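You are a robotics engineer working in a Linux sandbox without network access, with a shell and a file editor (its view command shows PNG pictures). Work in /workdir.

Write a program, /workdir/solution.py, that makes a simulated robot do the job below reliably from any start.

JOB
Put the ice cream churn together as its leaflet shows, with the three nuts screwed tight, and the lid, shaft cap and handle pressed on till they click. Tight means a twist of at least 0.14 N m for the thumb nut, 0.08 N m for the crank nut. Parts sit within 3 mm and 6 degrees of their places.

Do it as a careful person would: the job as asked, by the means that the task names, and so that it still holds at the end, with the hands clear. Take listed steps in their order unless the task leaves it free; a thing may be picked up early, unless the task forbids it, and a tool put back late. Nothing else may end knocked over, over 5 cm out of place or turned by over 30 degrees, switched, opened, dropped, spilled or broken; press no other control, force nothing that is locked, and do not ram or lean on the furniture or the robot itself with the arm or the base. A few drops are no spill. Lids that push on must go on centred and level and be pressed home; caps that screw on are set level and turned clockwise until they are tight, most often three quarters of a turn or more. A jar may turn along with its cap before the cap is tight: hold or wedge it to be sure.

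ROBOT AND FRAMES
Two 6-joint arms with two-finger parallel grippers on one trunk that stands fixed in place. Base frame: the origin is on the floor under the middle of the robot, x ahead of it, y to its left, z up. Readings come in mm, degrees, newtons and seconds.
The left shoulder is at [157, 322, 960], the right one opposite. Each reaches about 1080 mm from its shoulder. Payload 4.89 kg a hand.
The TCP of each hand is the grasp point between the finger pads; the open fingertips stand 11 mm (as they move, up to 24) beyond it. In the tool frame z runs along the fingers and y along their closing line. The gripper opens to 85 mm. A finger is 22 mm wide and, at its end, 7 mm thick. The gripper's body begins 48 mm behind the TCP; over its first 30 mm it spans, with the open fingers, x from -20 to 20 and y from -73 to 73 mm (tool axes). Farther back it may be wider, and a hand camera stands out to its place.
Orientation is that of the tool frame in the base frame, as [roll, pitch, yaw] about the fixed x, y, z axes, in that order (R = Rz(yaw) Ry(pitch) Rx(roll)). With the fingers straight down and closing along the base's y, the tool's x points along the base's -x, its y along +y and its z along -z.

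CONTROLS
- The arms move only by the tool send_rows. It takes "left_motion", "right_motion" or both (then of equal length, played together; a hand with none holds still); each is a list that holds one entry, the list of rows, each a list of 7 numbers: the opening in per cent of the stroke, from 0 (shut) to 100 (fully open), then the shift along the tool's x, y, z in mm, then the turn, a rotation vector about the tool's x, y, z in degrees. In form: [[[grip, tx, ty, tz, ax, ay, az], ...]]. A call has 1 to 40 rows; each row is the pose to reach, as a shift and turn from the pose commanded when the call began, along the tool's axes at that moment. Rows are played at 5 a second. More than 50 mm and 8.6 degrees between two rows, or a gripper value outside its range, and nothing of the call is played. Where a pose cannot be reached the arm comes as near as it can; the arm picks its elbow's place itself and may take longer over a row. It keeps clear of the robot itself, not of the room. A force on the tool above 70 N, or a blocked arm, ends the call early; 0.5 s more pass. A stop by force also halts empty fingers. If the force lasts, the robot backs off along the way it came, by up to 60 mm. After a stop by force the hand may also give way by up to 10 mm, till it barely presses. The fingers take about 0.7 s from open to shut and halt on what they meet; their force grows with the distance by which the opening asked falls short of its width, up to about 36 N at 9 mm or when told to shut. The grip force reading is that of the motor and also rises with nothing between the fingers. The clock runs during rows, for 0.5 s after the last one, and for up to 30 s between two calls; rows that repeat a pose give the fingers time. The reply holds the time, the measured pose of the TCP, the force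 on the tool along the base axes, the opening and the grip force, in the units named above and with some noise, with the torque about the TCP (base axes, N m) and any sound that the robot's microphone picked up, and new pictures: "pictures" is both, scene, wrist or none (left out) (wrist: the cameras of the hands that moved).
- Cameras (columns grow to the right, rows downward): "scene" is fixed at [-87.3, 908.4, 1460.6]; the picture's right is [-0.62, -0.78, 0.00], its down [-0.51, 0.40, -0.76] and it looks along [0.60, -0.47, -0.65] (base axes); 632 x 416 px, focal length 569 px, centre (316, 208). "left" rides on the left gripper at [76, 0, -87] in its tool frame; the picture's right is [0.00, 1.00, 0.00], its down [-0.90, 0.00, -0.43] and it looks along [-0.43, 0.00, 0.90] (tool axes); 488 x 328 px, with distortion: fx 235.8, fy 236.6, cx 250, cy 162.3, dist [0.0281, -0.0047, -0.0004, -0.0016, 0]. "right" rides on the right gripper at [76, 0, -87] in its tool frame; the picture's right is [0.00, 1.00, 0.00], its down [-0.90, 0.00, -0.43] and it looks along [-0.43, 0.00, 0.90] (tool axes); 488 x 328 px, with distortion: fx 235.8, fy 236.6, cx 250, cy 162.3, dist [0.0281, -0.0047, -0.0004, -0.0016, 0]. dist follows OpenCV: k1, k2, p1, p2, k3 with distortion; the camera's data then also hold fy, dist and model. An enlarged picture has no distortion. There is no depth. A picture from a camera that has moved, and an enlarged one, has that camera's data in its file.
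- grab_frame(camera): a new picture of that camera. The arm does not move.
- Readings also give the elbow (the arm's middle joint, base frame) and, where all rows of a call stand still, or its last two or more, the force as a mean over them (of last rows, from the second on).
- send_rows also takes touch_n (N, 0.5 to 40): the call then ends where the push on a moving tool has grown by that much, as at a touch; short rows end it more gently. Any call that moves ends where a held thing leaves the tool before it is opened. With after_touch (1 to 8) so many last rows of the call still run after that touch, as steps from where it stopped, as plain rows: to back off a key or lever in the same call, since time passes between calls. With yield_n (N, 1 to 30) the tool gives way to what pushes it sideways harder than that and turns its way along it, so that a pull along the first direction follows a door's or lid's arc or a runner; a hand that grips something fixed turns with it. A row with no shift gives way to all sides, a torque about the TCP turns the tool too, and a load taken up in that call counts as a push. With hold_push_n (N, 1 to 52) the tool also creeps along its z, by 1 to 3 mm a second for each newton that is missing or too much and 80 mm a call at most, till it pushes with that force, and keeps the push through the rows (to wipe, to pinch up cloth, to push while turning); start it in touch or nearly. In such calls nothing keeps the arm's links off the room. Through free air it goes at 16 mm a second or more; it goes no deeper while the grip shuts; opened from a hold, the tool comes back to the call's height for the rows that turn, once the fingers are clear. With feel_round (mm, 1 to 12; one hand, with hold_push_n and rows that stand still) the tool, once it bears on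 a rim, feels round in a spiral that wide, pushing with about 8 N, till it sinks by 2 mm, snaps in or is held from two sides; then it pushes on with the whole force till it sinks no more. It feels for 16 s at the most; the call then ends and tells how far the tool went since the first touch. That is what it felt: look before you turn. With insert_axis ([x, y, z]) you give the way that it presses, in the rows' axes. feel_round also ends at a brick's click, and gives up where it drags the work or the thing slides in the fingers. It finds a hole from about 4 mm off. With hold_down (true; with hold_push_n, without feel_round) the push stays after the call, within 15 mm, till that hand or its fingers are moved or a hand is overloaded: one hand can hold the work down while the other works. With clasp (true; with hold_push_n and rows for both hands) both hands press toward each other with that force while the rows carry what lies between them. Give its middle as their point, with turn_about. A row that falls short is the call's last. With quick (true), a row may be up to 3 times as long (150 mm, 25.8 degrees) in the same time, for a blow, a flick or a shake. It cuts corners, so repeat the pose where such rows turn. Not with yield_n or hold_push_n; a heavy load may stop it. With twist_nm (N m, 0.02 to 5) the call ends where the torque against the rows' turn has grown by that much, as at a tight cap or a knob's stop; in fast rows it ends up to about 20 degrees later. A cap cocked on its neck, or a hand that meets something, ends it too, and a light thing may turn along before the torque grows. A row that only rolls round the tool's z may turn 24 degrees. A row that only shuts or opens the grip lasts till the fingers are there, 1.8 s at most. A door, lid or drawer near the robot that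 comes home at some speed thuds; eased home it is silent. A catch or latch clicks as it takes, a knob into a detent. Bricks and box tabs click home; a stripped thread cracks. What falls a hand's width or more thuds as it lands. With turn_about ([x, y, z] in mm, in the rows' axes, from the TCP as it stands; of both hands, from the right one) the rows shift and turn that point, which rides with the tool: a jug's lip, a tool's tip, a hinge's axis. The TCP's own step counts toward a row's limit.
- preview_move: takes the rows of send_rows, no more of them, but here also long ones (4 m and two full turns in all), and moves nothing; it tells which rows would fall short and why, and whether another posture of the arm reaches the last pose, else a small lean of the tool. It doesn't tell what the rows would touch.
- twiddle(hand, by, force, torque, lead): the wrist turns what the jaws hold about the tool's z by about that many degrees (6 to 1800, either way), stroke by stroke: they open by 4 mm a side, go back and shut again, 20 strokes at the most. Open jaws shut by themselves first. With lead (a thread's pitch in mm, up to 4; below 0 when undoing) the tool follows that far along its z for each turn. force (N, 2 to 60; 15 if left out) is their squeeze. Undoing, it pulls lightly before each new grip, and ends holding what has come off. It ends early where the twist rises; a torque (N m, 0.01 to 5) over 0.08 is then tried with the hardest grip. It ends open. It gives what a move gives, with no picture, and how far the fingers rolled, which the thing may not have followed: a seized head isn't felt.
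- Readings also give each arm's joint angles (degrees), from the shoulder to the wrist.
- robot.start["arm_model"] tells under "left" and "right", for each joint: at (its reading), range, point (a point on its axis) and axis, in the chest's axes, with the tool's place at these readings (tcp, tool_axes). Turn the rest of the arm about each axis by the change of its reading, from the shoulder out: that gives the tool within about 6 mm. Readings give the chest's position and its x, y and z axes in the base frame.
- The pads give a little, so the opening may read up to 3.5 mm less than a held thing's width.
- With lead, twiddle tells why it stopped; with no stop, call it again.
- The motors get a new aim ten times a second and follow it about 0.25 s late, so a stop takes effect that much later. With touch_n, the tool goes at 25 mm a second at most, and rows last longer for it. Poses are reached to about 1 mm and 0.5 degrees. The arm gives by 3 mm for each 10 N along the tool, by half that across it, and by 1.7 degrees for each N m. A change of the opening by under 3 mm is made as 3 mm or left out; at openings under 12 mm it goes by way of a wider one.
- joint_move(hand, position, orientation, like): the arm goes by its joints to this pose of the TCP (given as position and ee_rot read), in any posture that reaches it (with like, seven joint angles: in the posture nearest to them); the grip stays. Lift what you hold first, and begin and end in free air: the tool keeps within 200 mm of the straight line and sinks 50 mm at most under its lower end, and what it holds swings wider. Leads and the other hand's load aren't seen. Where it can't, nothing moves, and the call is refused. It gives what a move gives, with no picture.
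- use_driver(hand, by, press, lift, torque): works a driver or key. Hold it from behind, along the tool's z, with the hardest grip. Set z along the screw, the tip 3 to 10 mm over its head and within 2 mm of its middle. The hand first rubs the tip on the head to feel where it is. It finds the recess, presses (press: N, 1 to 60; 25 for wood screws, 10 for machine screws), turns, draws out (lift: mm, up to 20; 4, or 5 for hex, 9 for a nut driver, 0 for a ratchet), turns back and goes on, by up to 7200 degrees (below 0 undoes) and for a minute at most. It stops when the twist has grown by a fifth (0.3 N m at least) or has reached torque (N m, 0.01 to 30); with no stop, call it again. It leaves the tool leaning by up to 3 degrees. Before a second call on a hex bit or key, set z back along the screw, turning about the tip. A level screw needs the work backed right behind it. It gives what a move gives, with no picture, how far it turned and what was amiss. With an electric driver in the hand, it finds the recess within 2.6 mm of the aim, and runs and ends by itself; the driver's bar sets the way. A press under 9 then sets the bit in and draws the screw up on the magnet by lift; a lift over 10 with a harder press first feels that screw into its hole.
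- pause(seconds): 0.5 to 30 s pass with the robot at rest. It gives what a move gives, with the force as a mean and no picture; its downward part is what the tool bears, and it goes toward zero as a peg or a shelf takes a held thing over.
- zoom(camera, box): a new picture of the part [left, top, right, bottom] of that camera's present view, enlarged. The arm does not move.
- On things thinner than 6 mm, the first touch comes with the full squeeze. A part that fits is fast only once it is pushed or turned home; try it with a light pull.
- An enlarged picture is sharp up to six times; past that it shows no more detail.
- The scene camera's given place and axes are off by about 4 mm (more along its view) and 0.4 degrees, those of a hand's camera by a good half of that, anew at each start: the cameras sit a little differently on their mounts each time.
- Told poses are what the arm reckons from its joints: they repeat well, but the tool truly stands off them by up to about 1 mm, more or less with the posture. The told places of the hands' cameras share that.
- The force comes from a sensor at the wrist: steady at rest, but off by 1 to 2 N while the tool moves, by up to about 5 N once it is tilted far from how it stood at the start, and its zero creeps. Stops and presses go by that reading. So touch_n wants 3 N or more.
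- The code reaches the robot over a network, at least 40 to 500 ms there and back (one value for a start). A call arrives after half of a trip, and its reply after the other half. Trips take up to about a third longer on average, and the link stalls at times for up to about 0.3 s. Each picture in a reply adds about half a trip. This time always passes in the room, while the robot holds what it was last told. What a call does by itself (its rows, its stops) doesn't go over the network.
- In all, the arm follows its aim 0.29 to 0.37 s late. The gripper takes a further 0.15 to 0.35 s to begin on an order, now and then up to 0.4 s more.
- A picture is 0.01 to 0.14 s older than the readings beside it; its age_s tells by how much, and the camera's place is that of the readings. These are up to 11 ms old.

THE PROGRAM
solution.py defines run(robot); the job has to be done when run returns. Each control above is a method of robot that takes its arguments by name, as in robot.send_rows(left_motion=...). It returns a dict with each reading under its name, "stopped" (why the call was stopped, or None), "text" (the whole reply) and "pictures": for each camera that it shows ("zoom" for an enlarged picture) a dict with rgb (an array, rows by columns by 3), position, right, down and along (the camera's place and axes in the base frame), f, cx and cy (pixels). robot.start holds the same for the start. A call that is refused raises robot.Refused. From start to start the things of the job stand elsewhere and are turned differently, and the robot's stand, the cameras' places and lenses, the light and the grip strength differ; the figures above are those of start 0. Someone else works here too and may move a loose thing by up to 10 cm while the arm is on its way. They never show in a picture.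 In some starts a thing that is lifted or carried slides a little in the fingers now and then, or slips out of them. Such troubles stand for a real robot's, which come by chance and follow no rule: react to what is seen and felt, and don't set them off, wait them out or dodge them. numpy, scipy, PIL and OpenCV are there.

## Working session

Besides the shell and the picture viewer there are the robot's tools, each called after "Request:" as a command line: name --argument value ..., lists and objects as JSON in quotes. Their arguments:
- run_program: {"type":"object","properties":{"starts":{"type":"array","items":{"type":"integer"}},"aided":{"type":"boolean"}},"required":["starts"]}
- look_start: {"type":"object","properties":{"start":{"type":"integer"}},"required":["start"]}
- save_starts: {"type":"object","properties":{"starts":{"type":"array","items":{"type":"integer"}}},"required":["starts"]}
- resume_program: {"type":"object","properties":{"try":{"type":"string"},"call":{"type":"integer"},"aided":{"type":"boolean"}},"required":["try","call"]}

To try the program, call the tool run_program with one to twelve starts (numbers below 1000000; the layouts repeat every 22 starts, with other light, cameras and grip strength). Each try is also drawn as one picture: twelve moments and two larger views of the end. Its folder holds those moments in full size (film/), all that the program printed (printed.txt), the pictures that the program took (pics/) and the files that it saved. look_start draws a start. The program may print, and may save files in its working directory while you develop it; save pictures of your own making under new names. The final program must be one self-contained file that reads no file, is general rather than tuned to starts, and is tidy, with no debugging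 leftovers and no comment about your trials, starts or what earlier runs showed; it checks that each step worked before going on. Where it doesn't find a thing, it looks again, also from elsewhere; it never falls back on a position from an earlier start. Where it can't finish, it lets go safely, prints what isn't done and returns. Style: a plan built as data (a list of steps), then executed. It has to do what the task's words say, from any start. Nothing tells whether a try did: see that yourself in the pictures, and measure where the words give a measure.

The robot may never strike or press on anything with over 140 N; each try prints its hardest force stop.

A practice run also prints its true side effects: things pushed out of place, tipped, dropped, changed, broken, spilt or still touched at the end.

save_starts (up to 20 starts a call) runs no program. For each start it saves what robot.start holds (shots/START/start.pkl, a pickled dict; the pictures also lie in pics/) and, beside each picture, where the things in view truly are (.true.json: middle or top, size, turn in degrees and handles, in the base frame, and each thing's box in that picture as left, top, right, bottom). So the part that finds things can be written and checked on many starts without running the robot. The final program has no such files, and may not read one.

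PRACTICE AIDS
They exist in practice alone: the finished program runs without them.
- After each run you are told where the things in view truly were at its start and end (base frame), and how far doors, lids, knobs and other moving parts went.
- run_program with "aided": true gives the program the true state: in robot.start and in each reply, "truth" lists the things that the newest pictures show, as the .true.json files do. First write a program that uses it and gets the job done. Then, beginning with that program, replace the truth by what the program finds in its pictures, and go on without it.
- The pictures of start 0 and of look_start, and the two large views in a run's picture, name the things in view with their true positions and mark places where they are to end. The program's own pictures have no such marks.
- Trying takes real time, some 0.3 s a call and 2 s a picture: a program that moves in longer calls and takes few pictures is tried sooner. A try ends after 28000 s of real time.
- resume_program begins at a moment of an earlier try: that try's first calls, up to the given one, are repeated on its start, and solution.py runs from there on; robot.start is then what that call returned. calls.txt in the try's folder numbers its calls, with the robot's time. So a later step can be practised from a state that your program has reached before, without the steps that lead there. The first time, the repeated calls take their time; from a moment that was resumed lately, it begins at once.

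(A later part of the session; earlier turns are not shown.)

```bash
cd /workdir; ls dev tmp | head -100; cat dev/all.sh; wc -l dev/vis.py dev/parts.py dev/find.py dev/arm.py dev/job.py dev/dbg.py
```

```text
dev:
all.sh
arm.py
base0.py
build.py
bundle.py
c.sh
dbg.py
e1.py
e2.py
ed.py
find.py
fitdims.py
job.py
mock.py
mont.py
ortho.py
parts.py
shapes.py
t_hold.py
t_leaf.py
t_phase.py
t_polar.py
t_stand.py
t_survey.py
t_table.py
tools.py
v.sh
vis.py
x_flip.py
x_quick.py
x_survey.py

tmp:
a.png
all.txt
b.png
b1.py
b2.py
c0.png
c1.py
c3.png
cwd
d_bridge.png
d_caniste.png
d_cap.png
d_crank.png
d_crankn.png
d_dasher.png
d_handle.png
d_largeg.png
d_lid.png
d_smallg.png
d_thumbn.png
d_tub.png
dims.pkl
e.py
e4.py
e5.py
f1.py
find_v6a.py
h1.py
job_v2.py
job_v3.py
job_v4.py
job_v5.py
job_v6a.py
job_v7a.py
k1.py
l1.py
l2.py
leaf.pkl
m0.png
m1.txt
m12.png
m18.png
m2.txt
m3.py
m4.py
m6.png
o1.txt
o2.txt
p.py
phase.pkl
q.py
rng.py
s1.txt
s2.txt
selfgap.py
sol_022.py
state.pkl
t1.py
t2.py
t3.py
t4.py
t5.py
t6.py
t7.py
#!/bin/bash
cd /workdir; (python3 ${1:-dev/mock.py} $(seq 0 10) > tmp/m1.txt 2>&1 &  python3 ${1:-dev/mock.py} $(seq 11 21) > tmp/m2.txt 2>&1; wait); cat tmp/m1.txt tmp/m2.txt | grep -v 'trying again' | sed "s/'sw330', //g; s/, 'handle.42'//; s/tub .*\] t/t/" | cut -c1-200
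   486 dev/vis.py
   134 dev/parts.py
   295 dev/find.py
   247 dev/arm.py
  1173 dev/job.py
    81 dev/dbg.py
  2416 total
```

```bash
cd /workdir; nohup dev/all.sh > tmp/all.txt 2>&1 &
cd /workdir; sed -n 1,420p dev/job.py
```

```text
# ---------------------------------------------------------------- the plan

CRANK_BEARING = -60.0  # from the line that runs from the shaft to the pin, as the leaflet shows it from above


def any_way(parts):
    return np.arange(0.0, 360.0, 15.0)


def across_tub(parts):
    return parts["tub"].pose.yaw + np.array([0.0, 180.0])


def on_shaft(parts):
    return parts["dasher"].pose.yaw + np.arange(30.0, 390.0, 60.0)


def in_mesh(parts):
    """The small gear's yaws that put a gap against the large gear's nearest tooth and let the crank point inward."""
    line = parts["bridge"].pose.yaw
    yaws = 198 - 1.8 * wrap(parts["large gear"].pose.yaw - line, 20) + np.arange(0.0, 360.0, 36.0)
    return line + yaws[np.abs(wrap(yaws + 30, 180)) < 32]


def inward(parts):
    """The crank's yaw that has its end over the tub's foot, where pressing on the handle cannot tip the churn."""
    line = parts["bridge"].pose.yaw
    return [line + 180 + wrap(parts["small gear"].pose.yaw + 30 - line, 180)]


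class Step(NamedTuple):
    part: str
    onto: str
    seat: tuple  # of the part's foot, in the frame of the part that it goes onto
    entry: float  # how far over its seat the part first meets the work
    yaws: object = any_way
    beside: str = ""  # a second part that it has to fit
    finish: str = ""  # "press" or "screw"
    stand: float = 0.0  # how far over its seat it stands till it is pressed or screwed home
    pitch: float = 0.0
    twist: float = 0.0
    play: float = 2.5  # how far aside of its seat it may stand


STEPS = [
    Step("canister", "tub", (0, 0, 12), 88),
    Step("dasher", "canister", (0, 0, 4), 104, play=4),
    Step("lid", "canister", (0, 0, 101), 52, beside="dasher", finish="press", stand=1.6),
    Step("bridge", "tub", (0, 0, 138), 27, across_tub),
    Step("first thumb nut", "tub", (76, 0, 147.8), 12.2, finish="screw", stand=7.3, pitch=1.25, twist=0.14),
    Step("second thumb nut", "tub", (-76, 0, 147.8), 12.2, finish="screw", stand=7.3, pitch=1.25, twist=0.14),
    Step("large gear", "dasher", (0, 0, 132), 17, on_shaft),
    Step("shaft cap", "large gear", (0, 0, 10), 7.5, finish="press", stand=1.6),
    Step("small gear", "bridge", (35, 0, 10), 50, in_mesh, beside="large gear"),
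    Step("crank", "small gear", (0, 0, 26), 24, inward),
    Step("crank nut", "bridge", (35, 0, 50.5), 9.5, finish="screw", stand=6.0, pitch=1.0, twist=0.08),
    Step("handle", "crank", (66, 0, 8.8), 18, finish="press", stand=1.6),
]


# ---------------------------------------------------------------- the workplace

SEARCH_ORDER = ("tub", "bridge", "lid", "large gear", "small gear", "handle", "first thumb nut", "second thumb nut",
                "canister", "dasher", "shaft cap", "crank", "crank nut")
PARKED = Pose([-20, -900, 1100], tool_axes(-60))
OWN_BODY = [box(Pose(), (-40, 170), (-540, 540), (700, 820)), box(Pose([60, -420, 0]), (0, 0), (0, 0), (800, 1060), 100),
            box(Pose([185, -470, 0]), (0, 0), (0, 0), (860, 1480), 95)]
# Places for the camera and the points that it looks at, in the table's frame.
FRONT_EYES = [((-220, y, 480), (-110, 0.75 * y, 0)) for y in (230, 0, -230)]
SIDE_EYES = [((-140, -290, 360), (30, -290, 0)), ((-330, 0, 350), (-110, 0, 0)), ((-150, 290, 340), (90, 290, 0))]
LOW_EYES = [((-90, y, 370), (-50, y, 0)) for y in (-270, -90, 90, 270)]
SIDESTEPS = ((-65, 0, 0), (-55, 0, -25), (-35, 50, -5), (-35, -50, -5), (0, 60, -5), (0, -60, -5), (50, 0, -20))
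TUB_STATIONS = [(yaw, [(back, height), (back, height + 50)]) for yaw, back, height in (
    (90, 60, 230), (0, 150, 200), (0, -30, 290), (-90, 90, 220), (-170, 40, 240), (170, 110, 260), (45, 120, 240),
    (-45, 120, 240), (20, 200, 160))]
CLOSE_STATIONS = [(yaw, [(100, 170), (100, 230), (60, 280), (90, 330), (20, 340)]) for yaw in (100, 0, -100, -160, 50, -50, 160)]
CLOSE_STATIONS += [(yaw, [(170, 200), (230, 220), (290, 240)]) for yaw in (30, -30, 0)]
# Heights over the table at which a load, or else the hand, may travel; and whether it may bend its way there.
CARRY_HEIGHT = 14
CARRY_WAYS = ((CARRY_HEIGHT, True), (28, True), (42, True), (55, True), (75, True), (120, False), (150, False))
TRANSIT_HEIGHTS = (180, 205, 240, 280, 330)
MARGIN = 12.0
MOST_LEAN = 72
SHORT_STROKE, LONG_STROKE = 70, 170
ATTEMPTS = 8


class Scene:
    """What is known of the table and the things on it, and the moves and looks that keep it known."""

    def __init__(self, robot):
        self.arm, self.helper = Arm(robot, "left"), Arm(robot, "right")
        self.parts = {name: Part(name) for name in SEARCH_ORDER}
        self.tub = self.parts["tub"]
        self.table = find_table([plain_view(picture) for picture in robot.start["pictures"].values()])
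        self.leaflet, self.hue = self.table @ LEAFLET_ON_TABLE, None
        self.held, self.hold, self.held_width = None, None, 0.0  # the part in the hand, and its pose in the tool frame
        self.misses = []  # the grasps tried since a part was last taken: where the part seemed to be, and the tool's pose

    def placed(self, *without):
        return [part for part in self.parts.values() if part.pose and part is not self.held and part not in without
                and (part is self.tub or not part.astray)]

    def loose(self, *without):
        return [part for part in self.placed(self.tub, *without) if not part.mounted]

    def riders(self, part):
        return [other for other in self.parts.values() if other.mounted] if part is self.tub else []

    def things(self, *without):
        """Shapes and poses of all that stands on the table, but for some parts."""
        furniture = [(LEAFLET, self.leaflet), (STAND, upright(self.leaflet.p, self.leaflet.yaw))]
        return furniture + [(part.shape, part.pose) for part in self.placed(*without)]

    def subject(self, part):
        """The shape to look for and the things that may hide it. A bridged tub shows its turn by the bridge."""
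        bridge = self.parts["bridge"]
        return (BRIDGED_TUB, self.things(part, bridge)) if part is self.tub and bridge.mounted else (part.shape, self.things(part))

    def obstacles(self, *without, sunk=0.0):
        """The table, with its top lowered by sunk, the rest of the robot, the bench, the leaflet and the parts."""
        boxes = [box(self.table, (-300, 300), (-380, 380), (-60, -sunk)), *OWN_BODY,
                 box(self.table, (-30, 900), (365, 1200), (-30, 175)), box(self.leaflet, (0, 100), (-213, 213), (0, 308))]
        return boxes + [one for part in self.placed(*without) for one in boxes_of(part.shape, part.pose)]

    def hand(self):
        """Balls in the tool frame for the hand and what it holds."""
        if self.held:
            return np.vstack([hand_balls(self.held_width), carried(self.held.shape.balls, self.hold)])
        return travel_balls(self.arm.width)

    def free(self, pose):
        return self.arm.gap([pose], self.obstacles(), self.hand())

    def raised(self, pose, height):
        """The pose lifted till hand and load are so high over the table, and drawn in till it is within reach."""
        balls = carried(self.hand(), pose)
        pose = pose.shifted(UP * max(0.0, TABLE_Z + height - (balls[:, 2] - balls[:, 3]).min()))
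        for _ in range(25):
            if self.arm.spare(pose) > 8:
                break
            pose = pose.shifted(10 * unit(level(self.arm.base - pose.p)))
        return pose

    def inland(self, point):
        """How far a point is from the table's edges."""
        return float(np.min([300, 380] - np.abs(self.table.inv()(point)[:2])))

    def detours(self, a, b):
        """Stations between two poses, for ways that bend aside more and more but stay over the table."""
        line, aside = self.arm.line(a, b, step=12), unit(np.cross(UP, b.p - a.p))
        for bend in (50, -50, 100, -100, 150, -150, 210, -210):
            for shares in ((0.5,), (0.2, 0.8)):
                stations = [line[int(share * len(line))].shifted(bend * aside) for share in shares]
                if all(self.inland(station.p) > 50 for station in stations):
                    yield stations

    def route(self, start, goal):
        """Stations of a clear way, or None. Loads go as low as they can, the empty hand over the top of all."""
        boxes, hand = self.obstacles(), self.hand()
        ends = [(end.p, max(self.free(end), -50) - 1) for end in (start, goal)]

        def clear(way, margin, growth=0.1):
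            poses = self.arm.path(*way, step=12)
            pads = [min(margin, *(room + growth * np.linalg.norm(pose.p - p) for p, room in ends)) for pose in poses]
            return self.arm.gap(poses, boxes, hand, pads) >= 0

        def climbs(pose, height):
            top, back = self.raised(pose, height), pose @ Pose([0, 0, -70])
            yield [pose, top]
            yield [pose, back, self.raised(back, height)]
            for shift in (reach * heading(angle) for reach in (25, 60) for angle in range(0, 360, 45)):
                yield [pose, pose.shifted(shift + UP * min(25, top.p[2] - pose.p[2])), self.raised(top.shifted(shift), height)]

        for margin in (MARGIN, 5, 1.5) if ends[1][1] > -1 else ():
            if np.linalg.norm(level(goal.p - start.p)) < 90 and clear([start, goal], margin):
                return [start, goal]
            for height, bending in (*(CARRY_WAYS if self.held else ()), *((height, False) for height in TRANSIT_HEIGHTS)):
                up, down = (next((way for way in climbs(end, height) if clear(way, margin)), None) for end in (start, goal))
                for stations in ([], *(self.detours(up[-1], down[-1]) if bending else ())) if up and down else ():
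                    if clear([up[-1], *stations, down[-1]], margin, 0.1 if self.held else 1.0):
                        way = up + stations + down[::-1]
                        return [start] + [b for a, b in zip(way, way[1:]) if max(apart(a, b)) > 0.01]
        return None

    def move(self, poses, **options):
        """Play poses with the working arm. Returns why it stopped; a part that slips out is trouble."""
        stopped = self.arm.play(poses, **options)
        if self.held and (self.arm.opening < self.held_width - 4 or "left the tool" in (stopped or "")):
            part, self.held = self.held, None
            part.pose, part.astray, part.upset = self.arm.pose @ self.hold, True, True
            raise Trouble(f"the {part.name} slipped out of the fingers")
        return stopped

    def pace(self, a, b):
        """The longest step between two poses: short near things, and shorter with a load that would fall far."""
        if self.held:
            return 22 if min((end @ self.hold).p[2] for end in (a, b)) > TABLE_Z + 80 else 40
        return 100 if self.arm.gap([a, *self.arm.line(a, b, step=25)], self.obstacles(), self.hand()) > 40 else 45

    def go(self, *goals):
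        """Move through free air to each of the goals in turn."""
        arm, stations = self.arm, [self.arm.aim]
        for goal in goals:
            way = self.route(stations[-1], goal)
            if way is None:
                raise Trouble("there is no clear way for the arm")
            stations += way[1:]
        legs = [[*arm.line(a, b, self.pace(a, b), 20, eased=True), b] for a, b in zip(stations, stations[1:])]
        stopped = self.move([pose for leg in legs for pose in leg] or stations, quick=True)
        arm.aim = arm.pose
        if stopped:
            raise Trouble(f"the arm was stopped on its way ({stopped})")

    def spread(self, width):
        """Give the empty fingers this opening, first getting clear if they lack the room."""
        arm = self.arm
        if abs(width - arm.width) > 1:
            if arm.gap([arm.aim], self.obstacles(), np.vstack([self.hand(), travel_balls(width)])) < 4:
                self.go(self.raised(arm.aim, TRANSIT_HEIGHTS[2]))
            arm.play([arm.aim], [width])

    def past_hand(self, view):
        """The view, knowing that the held part hides some of it."""
        if self.held:
            view.blockers.append((self.held.shape, view.tool @ self.hold))
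        return view

    def survey_views(self, eyes):
        """Overlapping enlarged views of the table."""
        views = []
        self.spread(STROKE)
        for eye, target in eyes:
            pose = self.raised(gaze(self.table(eye), self.table(target), self.table.yaw, 0), TRANSIT_HEIGHTS[0])
            for pull in (0, 40, 80, 120):
                station = pose.shifted(pull * unit(level(self.arm.base + [350, 0, 0] - pose.p)))
                if self.free(station) > MARGIN and self.route(self.arm.aim, station):
                    self.go(station)
                    views += [self.arm.zoom(np.array([u, v]), 0.28) for u in (0.28, 0.72) for v in (0.28, 0.72)]
                    break
        return views

    def views_round(self, centre, points, stations, count, screens=()):
        """Views of the points from the first few places that allow it: bearings, each with (back, up) choices."""
        views = []
        self.spread(STROKE)
        for yaw, choices in stations:
            yaw += bearing(centre - self.arm.base)
            for eye in (centre + UP * height - back * heading(yaw) for back, height in choices):
                pose = gaze(eye, centre, yaw, -8)
                if len(views) < count and self.free(pose) > MARGIN and not hidden_from(eye, centre, screens) and (
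                        self.route(self.arm.aim, pose)):
                    self.go(pose)
                    views.append(self.arm.look(points))
                    break
        return views

    def survey(self):
        """Find the table's edges, the leaflet and the parts, and learn how the hand camera sits."""
        views = self.survey_views(FRONT_EYES)
        self.find_furniture(views)
        missing = [part for part in self.parts.values() if not self.pick_out(part, views, 0.45)]
        if missing:
            views += self.survey_views(SIDE_EYES)
            for part in missing:
                self.pick_out(part, views, 0.45)
        self.calibrate()
        for view in views:
            view.camera = view.told @ self.arm.mount
        self.find_furniture(views)
        self.review(self.loose(), views)

    def find_furniture(self, views):
        top, _ = fit(TABLE, self.table.shifted(-18 * UP), views, (12, 12, 0.1, 0.01, 0.01, 1.5), spans=(14, 8, 4))
        self.table = top.shifted(18 * UP)
        self.hue, self.leaflet = table_hue(views, self.table), find_leaflet(views, self.table @ LEAFLET_ON_TABLE, (51, 120), 3)[0]
        note("furniture", self.table.p, self.table.yaw, self.table.inv()(self.leaflet.p), len(views))  #DBG

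    def follow_leaflet(self, views):
        """The leaflet stands loose: note its new place if it has been pushed."""
        still = fit(LEAFLET, self.leaflet, views, (1, 1, 0.1, 0.01, 0.01, 0.2), spans=(3, 2))[1]
        pose, quality = find_leaflet(views, self.leaflet, (42, 30), 12) if still < 0.55 else (None, 0.0)
        note("leaflet", still, quality, pose and self.leaflet.inv()(pose.p), pose and wrap(pose.yaw - self.leaflet.yaw))  #DBG
        if quality > max(0.6, still + 0.2):
            self.leaflet = pose

    def relocate(self, part, pose):
        """Note a part's new pose; what is mounted goes along with the tub."""
        for rider in self.riders(part):
            rider.pose = pose @ part.pose.inv() @ rider.pose
        part.pose, part.astray = pose, False

    def pick_out(self, part, views, least):
        """Look in the views for a part that rests in its usual way; tells whether it is there."""
        riders = self.riders(part)
        pose, score = find_part(part, self.subject(part)[0], views, self.table, self.hue, self.things(part, *riders), riders)
        note("pick_out", part.name, score, pose and pose.p, pose and pose.yaw, pose and pose.tilt, truth(self, part))  #DBG
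        if score > least:
            if riders and abs(wrap(pose.yaw - part.pose.yaw)) > 90:
                pose = swung(pose, pose.p, 180)
            self.relocate(part, pose)
        return score > least

    def review(self, parts, views):
        """Check in the views that the parts are where they are thought to be, and follow those that have moved."""
        for part in parts:
            shape, others = self.subject(part)
            seen = best_views(views, part.middle, self.things(part, *self.riders(part)), 3)
            if seen:
                pose, quality = fit(shape, part.pose, seen, (4, 4, 0.5, 0.01, 0.01, 4), others, (8, 5, 3))
                score = confidence(part, pose, quality, seen, self.hue, self.things(part))
                note("review", part.name, score, pose.p, truth(self, part))  #DBG
                if score > 0.5:
                    self.relocate(part, pose)
                else:
                    self.pick_out(part, views, 0.6)

    def eyes_near(self, point):
        x, y, _ = self.table.inv()(point)
        return [((x - 130, y + side, 400), (x - 30, y, 0)) for side in (-60, 60)]

    def scrutinise(self, part, middle, wide):
        """Look closely at a place where the wide views seem to show a part; tells whether it lies there."""
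        views = self.views_round(middle, ball(middle, 1.2 * part.shape.size + 10), CLOSE_STATIONS, 3, self.things(part))
        views += best_views(wide, middle, self.things(part), max(0, 2 - len(views)))
        keep(self, part, "close", views, middle)  #DBG
        pose, score = attitude(part, middle, views, self.hue, self.things(part)) if len(views) > 1 else (None, 0.0)
        note("scrutinise", part.name, score, len(views), pose and pose(part.shape.centre), pose and pose.tilt, truth(self, part))  #DBG
        if score > 0.4:
            self.relocate(part, pose)
        return score > 0.4

    def hunt(self, part):
        """Look for a part that is not where it was thought to be: nearby first, then from all over, then from lower down."""
        nearby, places = [self.eyes_near(part.middle)] if part.pose else [], [place for place, _ in self.misses]
        mirages = [place for place in places if sum(np.linalg.norm(place - other) < 10 for other in places) > 2]
        part.astray = True
        for rounds, tried in (((*nearby, FRONT_EYES, SIDE_EYES), mirages), ((LOW_EYES, *nearby), [])):
            views = []
            for eyes in rounds:
                views += self.survey_views(eyes)
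                if part is self.tub:
                    if self.pick_out(part, views, 0.45):
                        return
                    continue
                self.follow_leaflet(views)
                self.review([self.tub, *self.loose()], views)
                keep(self, part, "wide", views, None)  #DBG
                middles = [pose(part.shape.centre) for pose in guesses(part, views, self.table, self.hue, self.things())]
                if self.try_places(part, middles, views, tried, 2) or (
                        eyes in (FRONT_EYES, LOW_EYES) and self.search_tub(part, tried)):
                    return
        raise Lost(f"the {part.name} is nowhere to be seen")

    def try_places(self, part, middles, wide, tried, count):
        """Scrutinise the first few of the places that are not among those tried; tells whether the part was there."""
        limit = len(tried) + count
        for middle in middles:
            if len(tried) < limit and all(np.linalg.norm(middle - other) > 0.5 * part.shape.size + 5 for other in tried):
                tried.append(middle)
                if self.scrutinise(part, middle, wide):
                    return True
        return False

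    def search_tub(self, part, tried):
        """Look for a part that may have fallen into the tub or onto the work."""
        centre = self.tub.pose(UP * 120)
        views = self.views_round(centre, ball(centre, 110), TUB_STATIONS, 5)
        keep(self, part, "tub", views, None)  #DBG
        return self.try_places(part, perches(part, self.tub.pose, views, self.hue, self.things(), 6), views, tried, 3)

    def tub_outline(self):
        return self.tub.pose(self.tub.shape.corners * [1.12, 1.12, 1.05])

    def calibrate(self):
        """Learn how the hand camera sits, from views of the tub from several sides."""
        for attempt in range(3):
            if attempt or self.tub.astray:
                self.hunt(self.tub)
            centre = self.tub.pose(UP * 100)
            views = self.views_round(centre, self.tub_outline(), TUB_STATIONS, 5)
            mount, pose, misfit = calibrate(self.tub.shape, upright([*centre[:2], TABLE_Z], self.tub.pose.yaw), views)
            quality = min(fit(self.tub.shape, pose, [view], (0.1,) * 6, spans=(2,))[1] for view in views)
            note("calibrate", len(views), mount.p, rotvec(mount.R), pose.p, pose.yaw, misfit, quality)  #DBG
            if len(views) > 2 and misfit < 1 and quality > 0.45:
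                self.arm.mount, self.tub.pose = mount, pose
                return
        raise Trouble("the views of the tub do not agree")

    def sight(self, hover, *subjects):
        """Go to hover by way of a place beside it. For each set of points, views from both places."""
        marks, fingers = np.vstack(subjects), finger_shape(self.arm.width)

        def hidden(pose):
            return fingers.hides(pose.inv()(marks), CAMERA.p).mean()

        need = max(4, min(MARGIN, self.free(hover)) - 2)
        beside = [pose for pose in (hover @ Pose(shift) for shift in SIDESTEPS) if self.free(pose) > need]
        beside = [pose for _, pose in sorted(enumerate(beside), key=lambda pair: hidden(pair[1]) + 0.06 * pair[0])]
        views = []
        for station in (*beside[:1], hover):
            self.go(station)
            views.append([self.arm.look(points) for points in subjects])
        return [list(column) for column in zip(*views)]

    def measure(self, part, views, reach, turning, spread):
        """Fit a part within reach (mm) and turning (degrees) of its known pose. Returns the pose and its quality."""
        (shape, others), standing = self.subject(part), part.pose.tilt < 20
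        turning, pivot = min(turning, shape.period / 2) if standing else turning, part.pose.p if part.mounted else part.middle
        poses = [swung(part.pose, pivot, angle) for angle in np.arange(-(turning // 4), turning // 4 + 1) * 4]
        pose, _ = search(shape, poses, views, disc_of(reach, 1.0), 1.5, others)
        spread = (*spread[:5], spread[5] if turning else 0.01)
        if turning and standing and shape.period < 360:
            pose, _ = fit(shape, Pose(pose.p, part.pose.R), views, (*spread[:5], 0.01), others, (4,))
            pose = best_turn(shape, pose, views, turning, others)
        pose, quality = fit(shape, pose, views, spread, others)
        if part.kind in HEXAGONS:
            pose, quality = fit(shape, in_phase(part, pose, views, others), views, spread, others)
```

```bash
cd /workdir; sed -n 420,800p dev/job.py
```

```text
            pose, quality = fit(shape, in_phase(part, pose, views, others), views, spread, others)
        note("measure", part.name, quality, pose.p, pose.yaw, pose.tilt, "moved", pose.p - part.pose.p, wrap(pose.yaw - part.pose.yaw), truth(self, part))  #DBG
        show(part, pose, views, others)  #DBG
        return pose, quality

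    def overhead(self, point):
        """A tool pose with the fingertips at a point and the most room, as near the present roll as can be."""
        poses = [Pose(point + UP * fingertip(12), tool_axes(self.arm.aim.yaw + 180 + angle))
                 for angle in sorted(range(-180, 180, 15), key=abs)]
        return first_or_best(poses, self.free, 10)[0] or poses[0]

    def inspect(self, point, focus):
        """Go over a point of the work and measure the tub. Returns close views of the points in focus."""
        for _ in range(2):
            local, home = self.tub.pose.inv()(np.vstack([point, focus])), unit(level(self.arm.base - point))
            hovers = (self.overhead(point + UP * rise + home * pull) for rise, pull in ((0, 0), (15, 0), (30, 0), (30, 30), (50, 70)))
            hover, _ = first_or_best(hovers, self.free, 8)
            if hover is None:
                raise Trouble("the work is out of reach")
            whole, close = self.sight(hover, self.tub_outline(), focus)
            pose, quality = self.measure(self.tub, whole, 12, 14, (4, 4, 0.7, 0.01, 0.01, 3))
            if quality > 0.55:
                self.relocate(self.tub, pose)
                return close
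            self.hunt(self.tub)
            point, focus = self.tub.pose(local[0]), self.tub.pose(local[1:])
        raise Trouble("the tub cannot be made out")


# ---------------------------------------------------------------- taking and carrying

class Grasp(NamedTuple):
    tool: Pose  # in the part's frame
    width: float
    line: float
    lean: float  # about the closing line; at 0 the hand comes from the part's top
    slack: float = 18.0

    @property
    def gape(self):
        return min(STROKE, self.width + self.slack)


def grasps(part, grips, leans):
    """Grasps from above whose closing line is about level."""
    up, own = part.pose.R[2], boxes_of(part.shape, Pose())
    for grip in grips:
        lines = (bearing(up) + 90, bearing(up) - 90) if grip.lines is ALL_ROUND and abs(up[2]) < 0.96 else grip.lines
        widths = (grip.width + 3, min(STROKE, grip.width + 18))
        hand = np.vstack([hand_balls(width) for width in widths])
        tips = [[x, side * (width / 2 + 7), fingertip(width)] for width in widths for x in (-11, 11) for side in (-1, 1)]
        for line, lean in ((line, lean) for line in lines if abs(up @ heading(line)) < 0.35 for lean in leans):
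            R = turn("z", line - 90) @ turn("y", lean) @ np.diag([-1.0, 1.0, -1.0])
            if up @ R[:, 2] < -0.45:
                contact = np.array([np.clip(-15 * up @ R[:, 0], -5, 5), 0, fingertip(grip.width) - grip.depth])
                shift = heading(line) * grip.aside + heading(line + 90) * grip.shy * np.sign(heading(line)[1])
                tool = Pose([grip.along, 0, grip.height] + shift - R @ contact, R)
                least = max(0.0, TABLE_Z + 2 - (part.pose @ tool)(tips)[:, 2].min())
                for rise in np.arange(least, max(least, 2.5) + 0.1, 1.2) if least < grip.depth + 2 else ():
                    if clearance(own, carried(hand, tool.shifted(up * rise))) > 0:
                        yield Grasp(tool.shifted(up * rise), grip.width, line, lean)
                        break


def end_grasps(part):
    """Grasps by the two ends of a short round part that lies on its side."""
    axis, width = part.pose.R[:, 2], part.shape.height
    for flip in (90, -90) if abs(axis[2]) < 0.25 and part.shape.size < 26 else ():
        for lean in (0, 15, -15, 30, -30):
            R = tool_axes(bearing(axis) + flip) @ turn("y", lean)
            tips = [*part.middle[:2], max(TABLE_Z + 2.5 + 11 * abs(R[2, 0]), part.middle[2] - 7)]
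            yield Grasp(part.pose.inv() @ Pose(tips - R[:, 2] * fingertip(width), R), width, 0, 0)


def approach(goal):
    """The poses from a hover down to a grasp."""
    return [goal @ Pose([0, 0, -back]) for back in (55, 40, 25, 12, 0)]


def tipped(line, tip):
    """The axes of a part that is tipped from upright about a closing line."""
    return turn("y", tip) @ turn("z", 90 - line)


@cache
def toppling(shape, line):
    """For each whole degree of tip about a closing line, the tip at which the part comes to rest."""
    tips = np.radians(np.arange(360))
    ups = np.outer(-np.sin(tips), heading(line - 90)) + np.outer(np.cos(tips), UP)
    heights = ups @ shape.bulk.mean(0) - (ups @ shape.corners.T).min(1)

    def settle(tip):
        while heights[tip] > min(heights[tip - 1], heights[(tip + 1) % 360]):
            tip = min((tip - 1) % 360, (tip + 1) % 360, key=heights.__getitem__)
        return tip
    return [settle(tip) for tip in range(360)]


def headroom(tool, gape):
    """The room that the hand has over a table top at height 0. The fingertips may just about touch it."""
    balls = carried(hand_balls(gape), tool)
    gaps = balls[:, 2] - balls[:, 3]
    return min(gaps.min() + 10, gaps[-len(BODY):].min() - 3)


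def best_release(part, grasp):
    """How to let go of a part so that it ends nearest to upright: the cost of that, its stance, and whether it stays so."""
    rests, options = toppling(part.shape, grasp.line), []
    for tip, rest in enumerate(rests):
        lean, fall = abs(wrap(tip + grasp.lean)), abs(wrap(tip - rest))
        if lean <= MOST_LEAN and (tip == rest or tip % 4 == 0) and rests[tip - 6] == rest == rests[(tip + 6) % 360]:
            options.append((abs(wrap(rest)) / 2.5 + fall / 6 + 5 * (fall > 0) + (lean / 25) ** 2, tip))
    for cost, tip in sorted(options):
        stance = part.resting(tipped(grasp.line, tip))
        if headroom(stance @ grasp.tool, grasp.gape) > 5:
            return cost, stance, tip == rests[tip]
    return np.inf, None, False


class Handler(Scene):
    """Takes parts from the table and puts them down again."""

    def grasp_room(self, part, pose, grasp, without=()):
        """How much room the hand has to take or leave a part at a pose, up to what is of use."""
        goal = pose @ grasp.tool
        poses = [*approach(goal), goal.shifted(UP * (0 if part is self.tub else 20))]
        gap = self.arm.gap(poses, self.obstacles(part, *without, sunk=10), hand_balls(grasp.gape))
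        return min(gap, 10.0, headroom(goal.shifted(-TABLE_Z * UP), grasp.gape), self.arm.spare(*poses))

    def doubt(self, part, grasp):
        """What speaks against a grasp because one like it has come to nothing."""
        gaps = [apart(tool, part.pose @ grasp.tool) for _, tool in self.misses]
        return 6 * sum(distance < 10 and angle < 25 for distance, angle in gaps)

    def spots(self, part, near, pull):
        """Free places on the table within easy reach, the best first; each mm from near costs pull mm of room."""
        boxes, rated = self.obstacles(part)[1:], []
        for x in range(-240, 20, 30):
            for y in range(-300, 301, 30):
                spot = self.table([x, y, 0])
                balls = np.array([[*(spot + UP * z), part.shape.size * 0.5 + z / 2] for z in (10, 60, 110, 160)])
                if 400 < np.linalg.norm(level(spot - self.arm.base)) < 800:
                    rated.append((min(clearance(boxes, balls), 35) - pull * np.linalg.norm(level(spot - near)) - (x < -220) * 8, spot))
        return [spot for _, spot in sorted(rated, key=lambda pair: -pair[0])]

    def place_for(self, part, grasp, stance):
        """A free place where the part, held so, can be left in this stance, if lying with its top toward the arm; or None."""
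        roll = self.arm.roll(part.pose @ grasp.tool)

        def merit(place):
            room, facing = self.grasp_room(part, place, grasp), place.R[:, 2] @ unit(level(self.arm.base - place.p))
            return room + 3 * facing - abs(self.arm.roll(place @ grasp.tool) - roll) / 100 if room > 5 else -np.inf

        for spot in self.spots(part, part.middle, 0.025)[:6]:
            place, _ = first_or_best((upright(spot, yaw) @ stance for yaw in range(0, 360, 20)), merit, np.inf)
            if place:
                return place
        return None

    def locate(self, part, grasp):
        """Look at a loose part from over a grasp. Tells whether it lies so that the grasp will do."""
        before = part.pose
        self.misses.append((part.middle, before @ grasp.tool))
        self.spread(grasp.gape)
        hover, _ = first_or_best((before @ grasp.tool @ Pose([0, 0, -back]) for back in (55, 70, 85, 100)), self.free, 2)
        (views,) = self.sight(hover or before @ grasp.tool, ball(part.middle, part.shape.size + 8))
        rocking = 0.01 if before.tilt < 0.1 else 2.0
        pose, quality = self.measure(part, views, 8, 24, (4, 4, 1.0, rocking, rocking, 5))
        colour = colour_match(part, pose, views[-1:], self.hue, self.things(part))
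        note("colour", colour)  #DBG
        if quality < (0.55 if colour < 0.15 or part is self.tub else 0.4):
            part.astray = True
            return False
        if part.upset and part.kind in COUNTERSINKS and abs(pose.R[2, 2]) > 0.9:
            pose = right_way_up(part, pose, views)
        self.relocate(part, pose)
        distance, angle = apart(pose @ grasp.tool, before @ grasp.tool)
        return distance < 10 and angle < 30 and self.grasp_room(part, pose, grasp) > 1

    def back_off(self, by=55):
        """Draw the hand back along its fingers, as far as it reaches."""
        arm = self.arm
        while by > 5 and arm.spare(arm.aim @ Pose([0, 0, -by])) < 2:
            by -= 5
        self.move(arm.line(arm.aim, arm.aim @ Pose([0, 0, -by]), step=25, eased=True))
        arm.aim = arm.pose

    def lift_clear(self):
        """Raise the held part till it is clear of what it stood on or in."""
        arm = self.arm
        rises = [rise for rise in range(CARRY_HEIGHT, 140, 5) if arm.spare(arm.aim.shifted(UP * rise)) > 0] or [10]
        rise = next((rise for rise in rises if self.free(arm.aim.shifted(UP * rise)) > 4), rises[0])
        self.move(arm.line(arm.aim, arm.aim.shifted(UP * rise), step=10))
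        arm.aim = arm.pose

    def close_on(self, part, grasp):
        """Go down to a part that has just been located and close the fingers on it."""
        arm, goal = self.arm, part.pose @ grasp.tool
        if arm.play(arm.path(arm.aim, approach(goal)[1], goal, step=5, swing=5), touch_n=5) and apart(arm.pose, goal)[0] > 2:
            part.astray = True
            raise Trouble(f"the fingers met something on their way to the {part.name}")
        arm.grip(0)
        note("take", part.name, arm.opening, (arm.pose.inv() @ part.pose).p - grasp.tool.inv().p, grasp.lean, truth(self, part))  #DBG
        if not -4.5 < arm.opening - grasp.width < 3:
            arm.grip(grasp.gape)
            part.astray = True
            raise Trouble(f"the fingers missed the {part.name}")

    def take(self, part, grasp):
        self.close_on(part, grasp)
        hold, contact = self.arm.pose.inv() @ part.pose, grasp.tool([0, 0, fingertip(grasp.width) - 5])
        hold.p[1] -= hold(contact)[1]  # the fingers draw it to their middle
        self.held, self.hold, self.held_width, part.mounted, self.misses = part, hold, self.arm.opening, False, []
        sabotage(self)  #DBG
        self.lift_clear()
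        self.check_hold()

    def check_hold(self):
        """Look at the part in the hand and note how it sits."""
        arm, shape = self.arm, self.held.shape
        view = arm.look((arm.pose @ self.hold)(ball(shape.centre, shape.size + 9)))
        self.hold = view.tool.inv() @ in_hand(shape, view.tool @ self.hold, view)
        show(self.held, view.tool @ self.hold, [view], ())  #DBG

    def let_go(self, slack):
        part = self.held
        part.pose, self.held = self.arm.pose @ self.hold, None
        self.arm.grip(min(STROKE, self.held_width + slack))
        self.arm.aim = self.arm.pose

    def lower(self, goal, touch=4.0, step=2.5):
        """Go straight to a pose unless the hand meets something first; tells whether it did."""
        arm = self.arm
        step = max(step, np.linalg.norm(goal.p - arm.aim.p) / 39)
        return bool(self.move(arm.line(arm.aim, goal, step=step, swing=3), touch_n=touch))

    def set_down(self, place):
        """Stand the held part on the table."""
        part = self.held
        self.go((place @ self.hold.inv()).shifted(CARRY_HEIGHT * UP))
        self.check_hold()
        self.lower((place @ self.hold.inv()).shifted(-5 * UP))
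        self.let_go(18)
        part.pose = place
        self.back_off()

    def put_aside(self):
        """Leave the held part on a free place, upright if the hand can do that."""
        part, tool = self.held, self.hold.inv()
        part.pose, grasp = self.arm.pose @ self.hold, Grasp(tool, self.held_width, 0, 0)
        place = self.place_for(part, grasp, Pose()) or self.place_for(part, grasp, part.resting(part.pose.R))
        if place is None:
            raise Trouble(f"there is no free place for the {part.name}")
        self.set_down(place)

    def righting_ways(self, part, without=()):
        """Ways to take a part and leave it upright, or nearer to that: cost, grasp, stance and whether it stays so."""
        for grasp in grasps(part, part.grips, range(-180, 180, 10)):
            room = self.grasp_room(part, part.pose, grasp, without)
            if room > 2:
                cost, stance, steady = best_release(part, grasp)
                cost += ((180 - (part.pose @ grasp.tool).tilt) / 25) ** 2 + 3 * (grasp.width != part.grip.width)
                yield cost - room + (0 if steady or part.upset else 30), grasp, stance, steady

    def cramped_ways(self, part, without=()):
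        """The like for getting a part out of a tight place as it lies: with the fingers less open and off its middle."""
        for centred in (*grasps(part, part.grips, range(-180, 180, 15)), *end_grasps(part)):
            across = part.pose.R.T @ unit(level((part.pose @ centred.tool).R[:, 0]))
            for shift in (0, 3, -3, 6, -6) if centred.lean % 180 == 0 or part.pose.tilt < 20 else (0,):
                grasp = centred._replace(tool=centred.tool.shifted(across * shift), slack=8)
                room = self.grasp_room(part, part.pose, grasp, without)
                if room > 1.3:
                    yield abs(shift) / 3 - min(room, 4), grasp, part.resting(part.pose.R), True

    def shunt(self, part):
        """Try to move a part to a free place within easy reach. Tells whether there is a grasp for it."""
        for ways in (self.righting_ways, self.cramped_ways):
            for _, grasp, stance, steady in sorted(ways(part), key=lambda way: way[0] + self.doubt(part, way[1]))[:12]:
                place = stance and self.place_for(part, grasp, stance)
                if place:
                    note("shunt", part.name, ways.__name__, part.pose.tilt, grasp.width, grasp.line, grasp.lean, 180 - (part.pose @ grasp.tool).tilt, "->", stance.tilt, steady, 180 - (place @ grasp.tool).tilt)  #DBG
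                    if self.locate(part, grasp):
                        self.take(part, grasp)
                        self.set_down(place)
                        part.astray, part.upset = not steady, part.upset or stance.tilt > 1
                    return True
        return False

    def tub_reach(self, pose):
        """The reach to spare over the posts and the middle of a tub that stands so."""
        tops = pose([[-76, 0, 216], [76, 0, 216], [0, 0, 282]])
        return self.arm.spare(*[Pose(top, tool_axes(bearing(self.arm.base - top))) for top in tops])

    def tub_places(self, space):
        """Places near the tub's that are within reach, the best first: those that leave most room round some balls."""
        tub, riders = self.tub, self.riders(self.tub)
        boxes, work = self.obstacles(tub, *riders)[1:], [one for part in (tub, *riders) for one in boxes_of(part.shape, part.pose)]

        def rim_gap(point):
            return clearance(boxes, np.array([[*(point + UP * z), 58 + z / 20] for z in (10, 70)]))

        def possible(pose):
            x, y, _ = self.table.inv()(pose.p)
            swept = (rim_gap(tub.pose.p + (pose.p - tub.pose.p) * share) for share in (0.4, 0.7, 1))
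            return -200 < x < 0 and abs(y) < 250 and self.tub_reach(pose) > 18 and min(swept) >= min(4, rim_gap(tub.pose.p))

        def merit(pose):
            distance, angle = apart(pose, tub.pose)
            return min(clearance(work, carried(space, tub.pose @ pose.inv())), 30) - distance / 4 - angle / 10

        places = (swung(tub.pose, tub.pose.p, angle).shifted(reach * heading(way)) for angle in (0, 25, -25)
                  for reach in (25, 35, 45, 60, 80, 110, 140) for way in range(0, 360, 15))
        return sorted(filter(possible, places), key=merit, reverse=True)

    def slide_tub(self, space):
        """Slide the tub by its wall or by a post to a better place, away from some balls."""
        arm, tub = self.arm, self.tub
        options = [*grasps(tub, tub.grips[:1], (0, 15, -15, 30, -30)), *grasps(tub, tub.grips[1:], (55, -55, 62, -62))]
        options = [(room, grasp) for grasp in options for room in [self.grasp_room(tub, tub.pose, grasp)] if room > 2]
        for place in self.tub_places(space)[:60]:
            way, room = first_or_best(options, lambda way: min(way[0], self.grasp_room(tub, place, way[1], self.riders(tub))), 8)
            if room > 2:
                break
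        else:
            raise Trouble("the tub cannot be moved to a better place")
        grasp = way[1]
        if self.locate(tub, grasp):
            self.close_on(tub, grasp)
            hold = arm.aim.inv() @ tub.pose
            arm.play(arm.line(arm.aim, place @ hold.inv(), step=4, swing=3), touch_n=15)
            self.relocate(tub, upright([*(arm.aim @ hold).p[:2], TABLE_Z], (arm.aim @ hold).yaw))
            arm.grip(grasp.gape)
            self.back_off()
            self.inspect(tub.pose(UP * 190), self.tub_outline())

    def make_room(self, part):
        """Move away what keeps the hand from a part."""
        others, options = self.placed(part) if part.on_table else self.loose(part), []
        for _, grasp, *_ in (*self.righting_ways(part, others), *self.cramped_ways(part, others)):
            poses = approach(part.pose @ grasp.tool)
            space = np.vstack([*(carried(hand_balls(grasp.gape), pose) for pose in poses[::2]), *self.arm.links(poses[::4])[1]])
            gaps = {other: clearance(boxes_of(other.shape, other.pose), space) for other in others}
            blockers = {self.tub if other.mounted else other for other in others if gaps[other] < 4}
            if blockers:
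                cost = 15 * len(blockers) + 20 * (self.tub in blockers) - min(gaps.values()) / 2
                options.append((cost - 3 * self.grasp_room(part, part.pose, grasp, others), blockers, space))
        stuck = set()
        for _, blockers, space in sorted(options, key=lambda option: option[0]):
            other = min(blockers, key=lambda other: other.shape.size)
            if blockers & stuck:
                continue
            if other is self.tub:
                return self.slide_tub(space)
            if self.shunt(other):
                return None
            stuck.add(other)
        part.astray = True
        raise Trouble(f"the {part.name} cannot be taken where it lies")


# ---------------------------------------------------------------- putting together

class Fitter(Handler):
    """Carries out the steps of the plan."""

    def seats(self, step):
        base = self.parts[step.onto].pose
        return [upright(base(step.seat), yaw) for yaw in step.yaws(self.parts)]

    def seat_room(self, step, goal):
        """How much room the hand has over a seat, up to what is of use."""
        part = self.parts[step.part]
        poses = [goal.shifted(UP * rise) for rise in np.linspace(5, step.entry + 22, 5)]
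        gap = self.arm.gap(poses, self.obstacles(part), hand_balls(min(STROKE, part.grip.width + 9)))
        return min(gap, 6.0, self.arm.spare(*poses) / 2)

    def best_seat(self, step, hold, roll):
        """The seat that suits this hold best, coming from this roll of the wrist, and its merit."""
        def merit(seat):
            goal = seat @ hold.inv()
            room = self.seat_room(step, goal)
```

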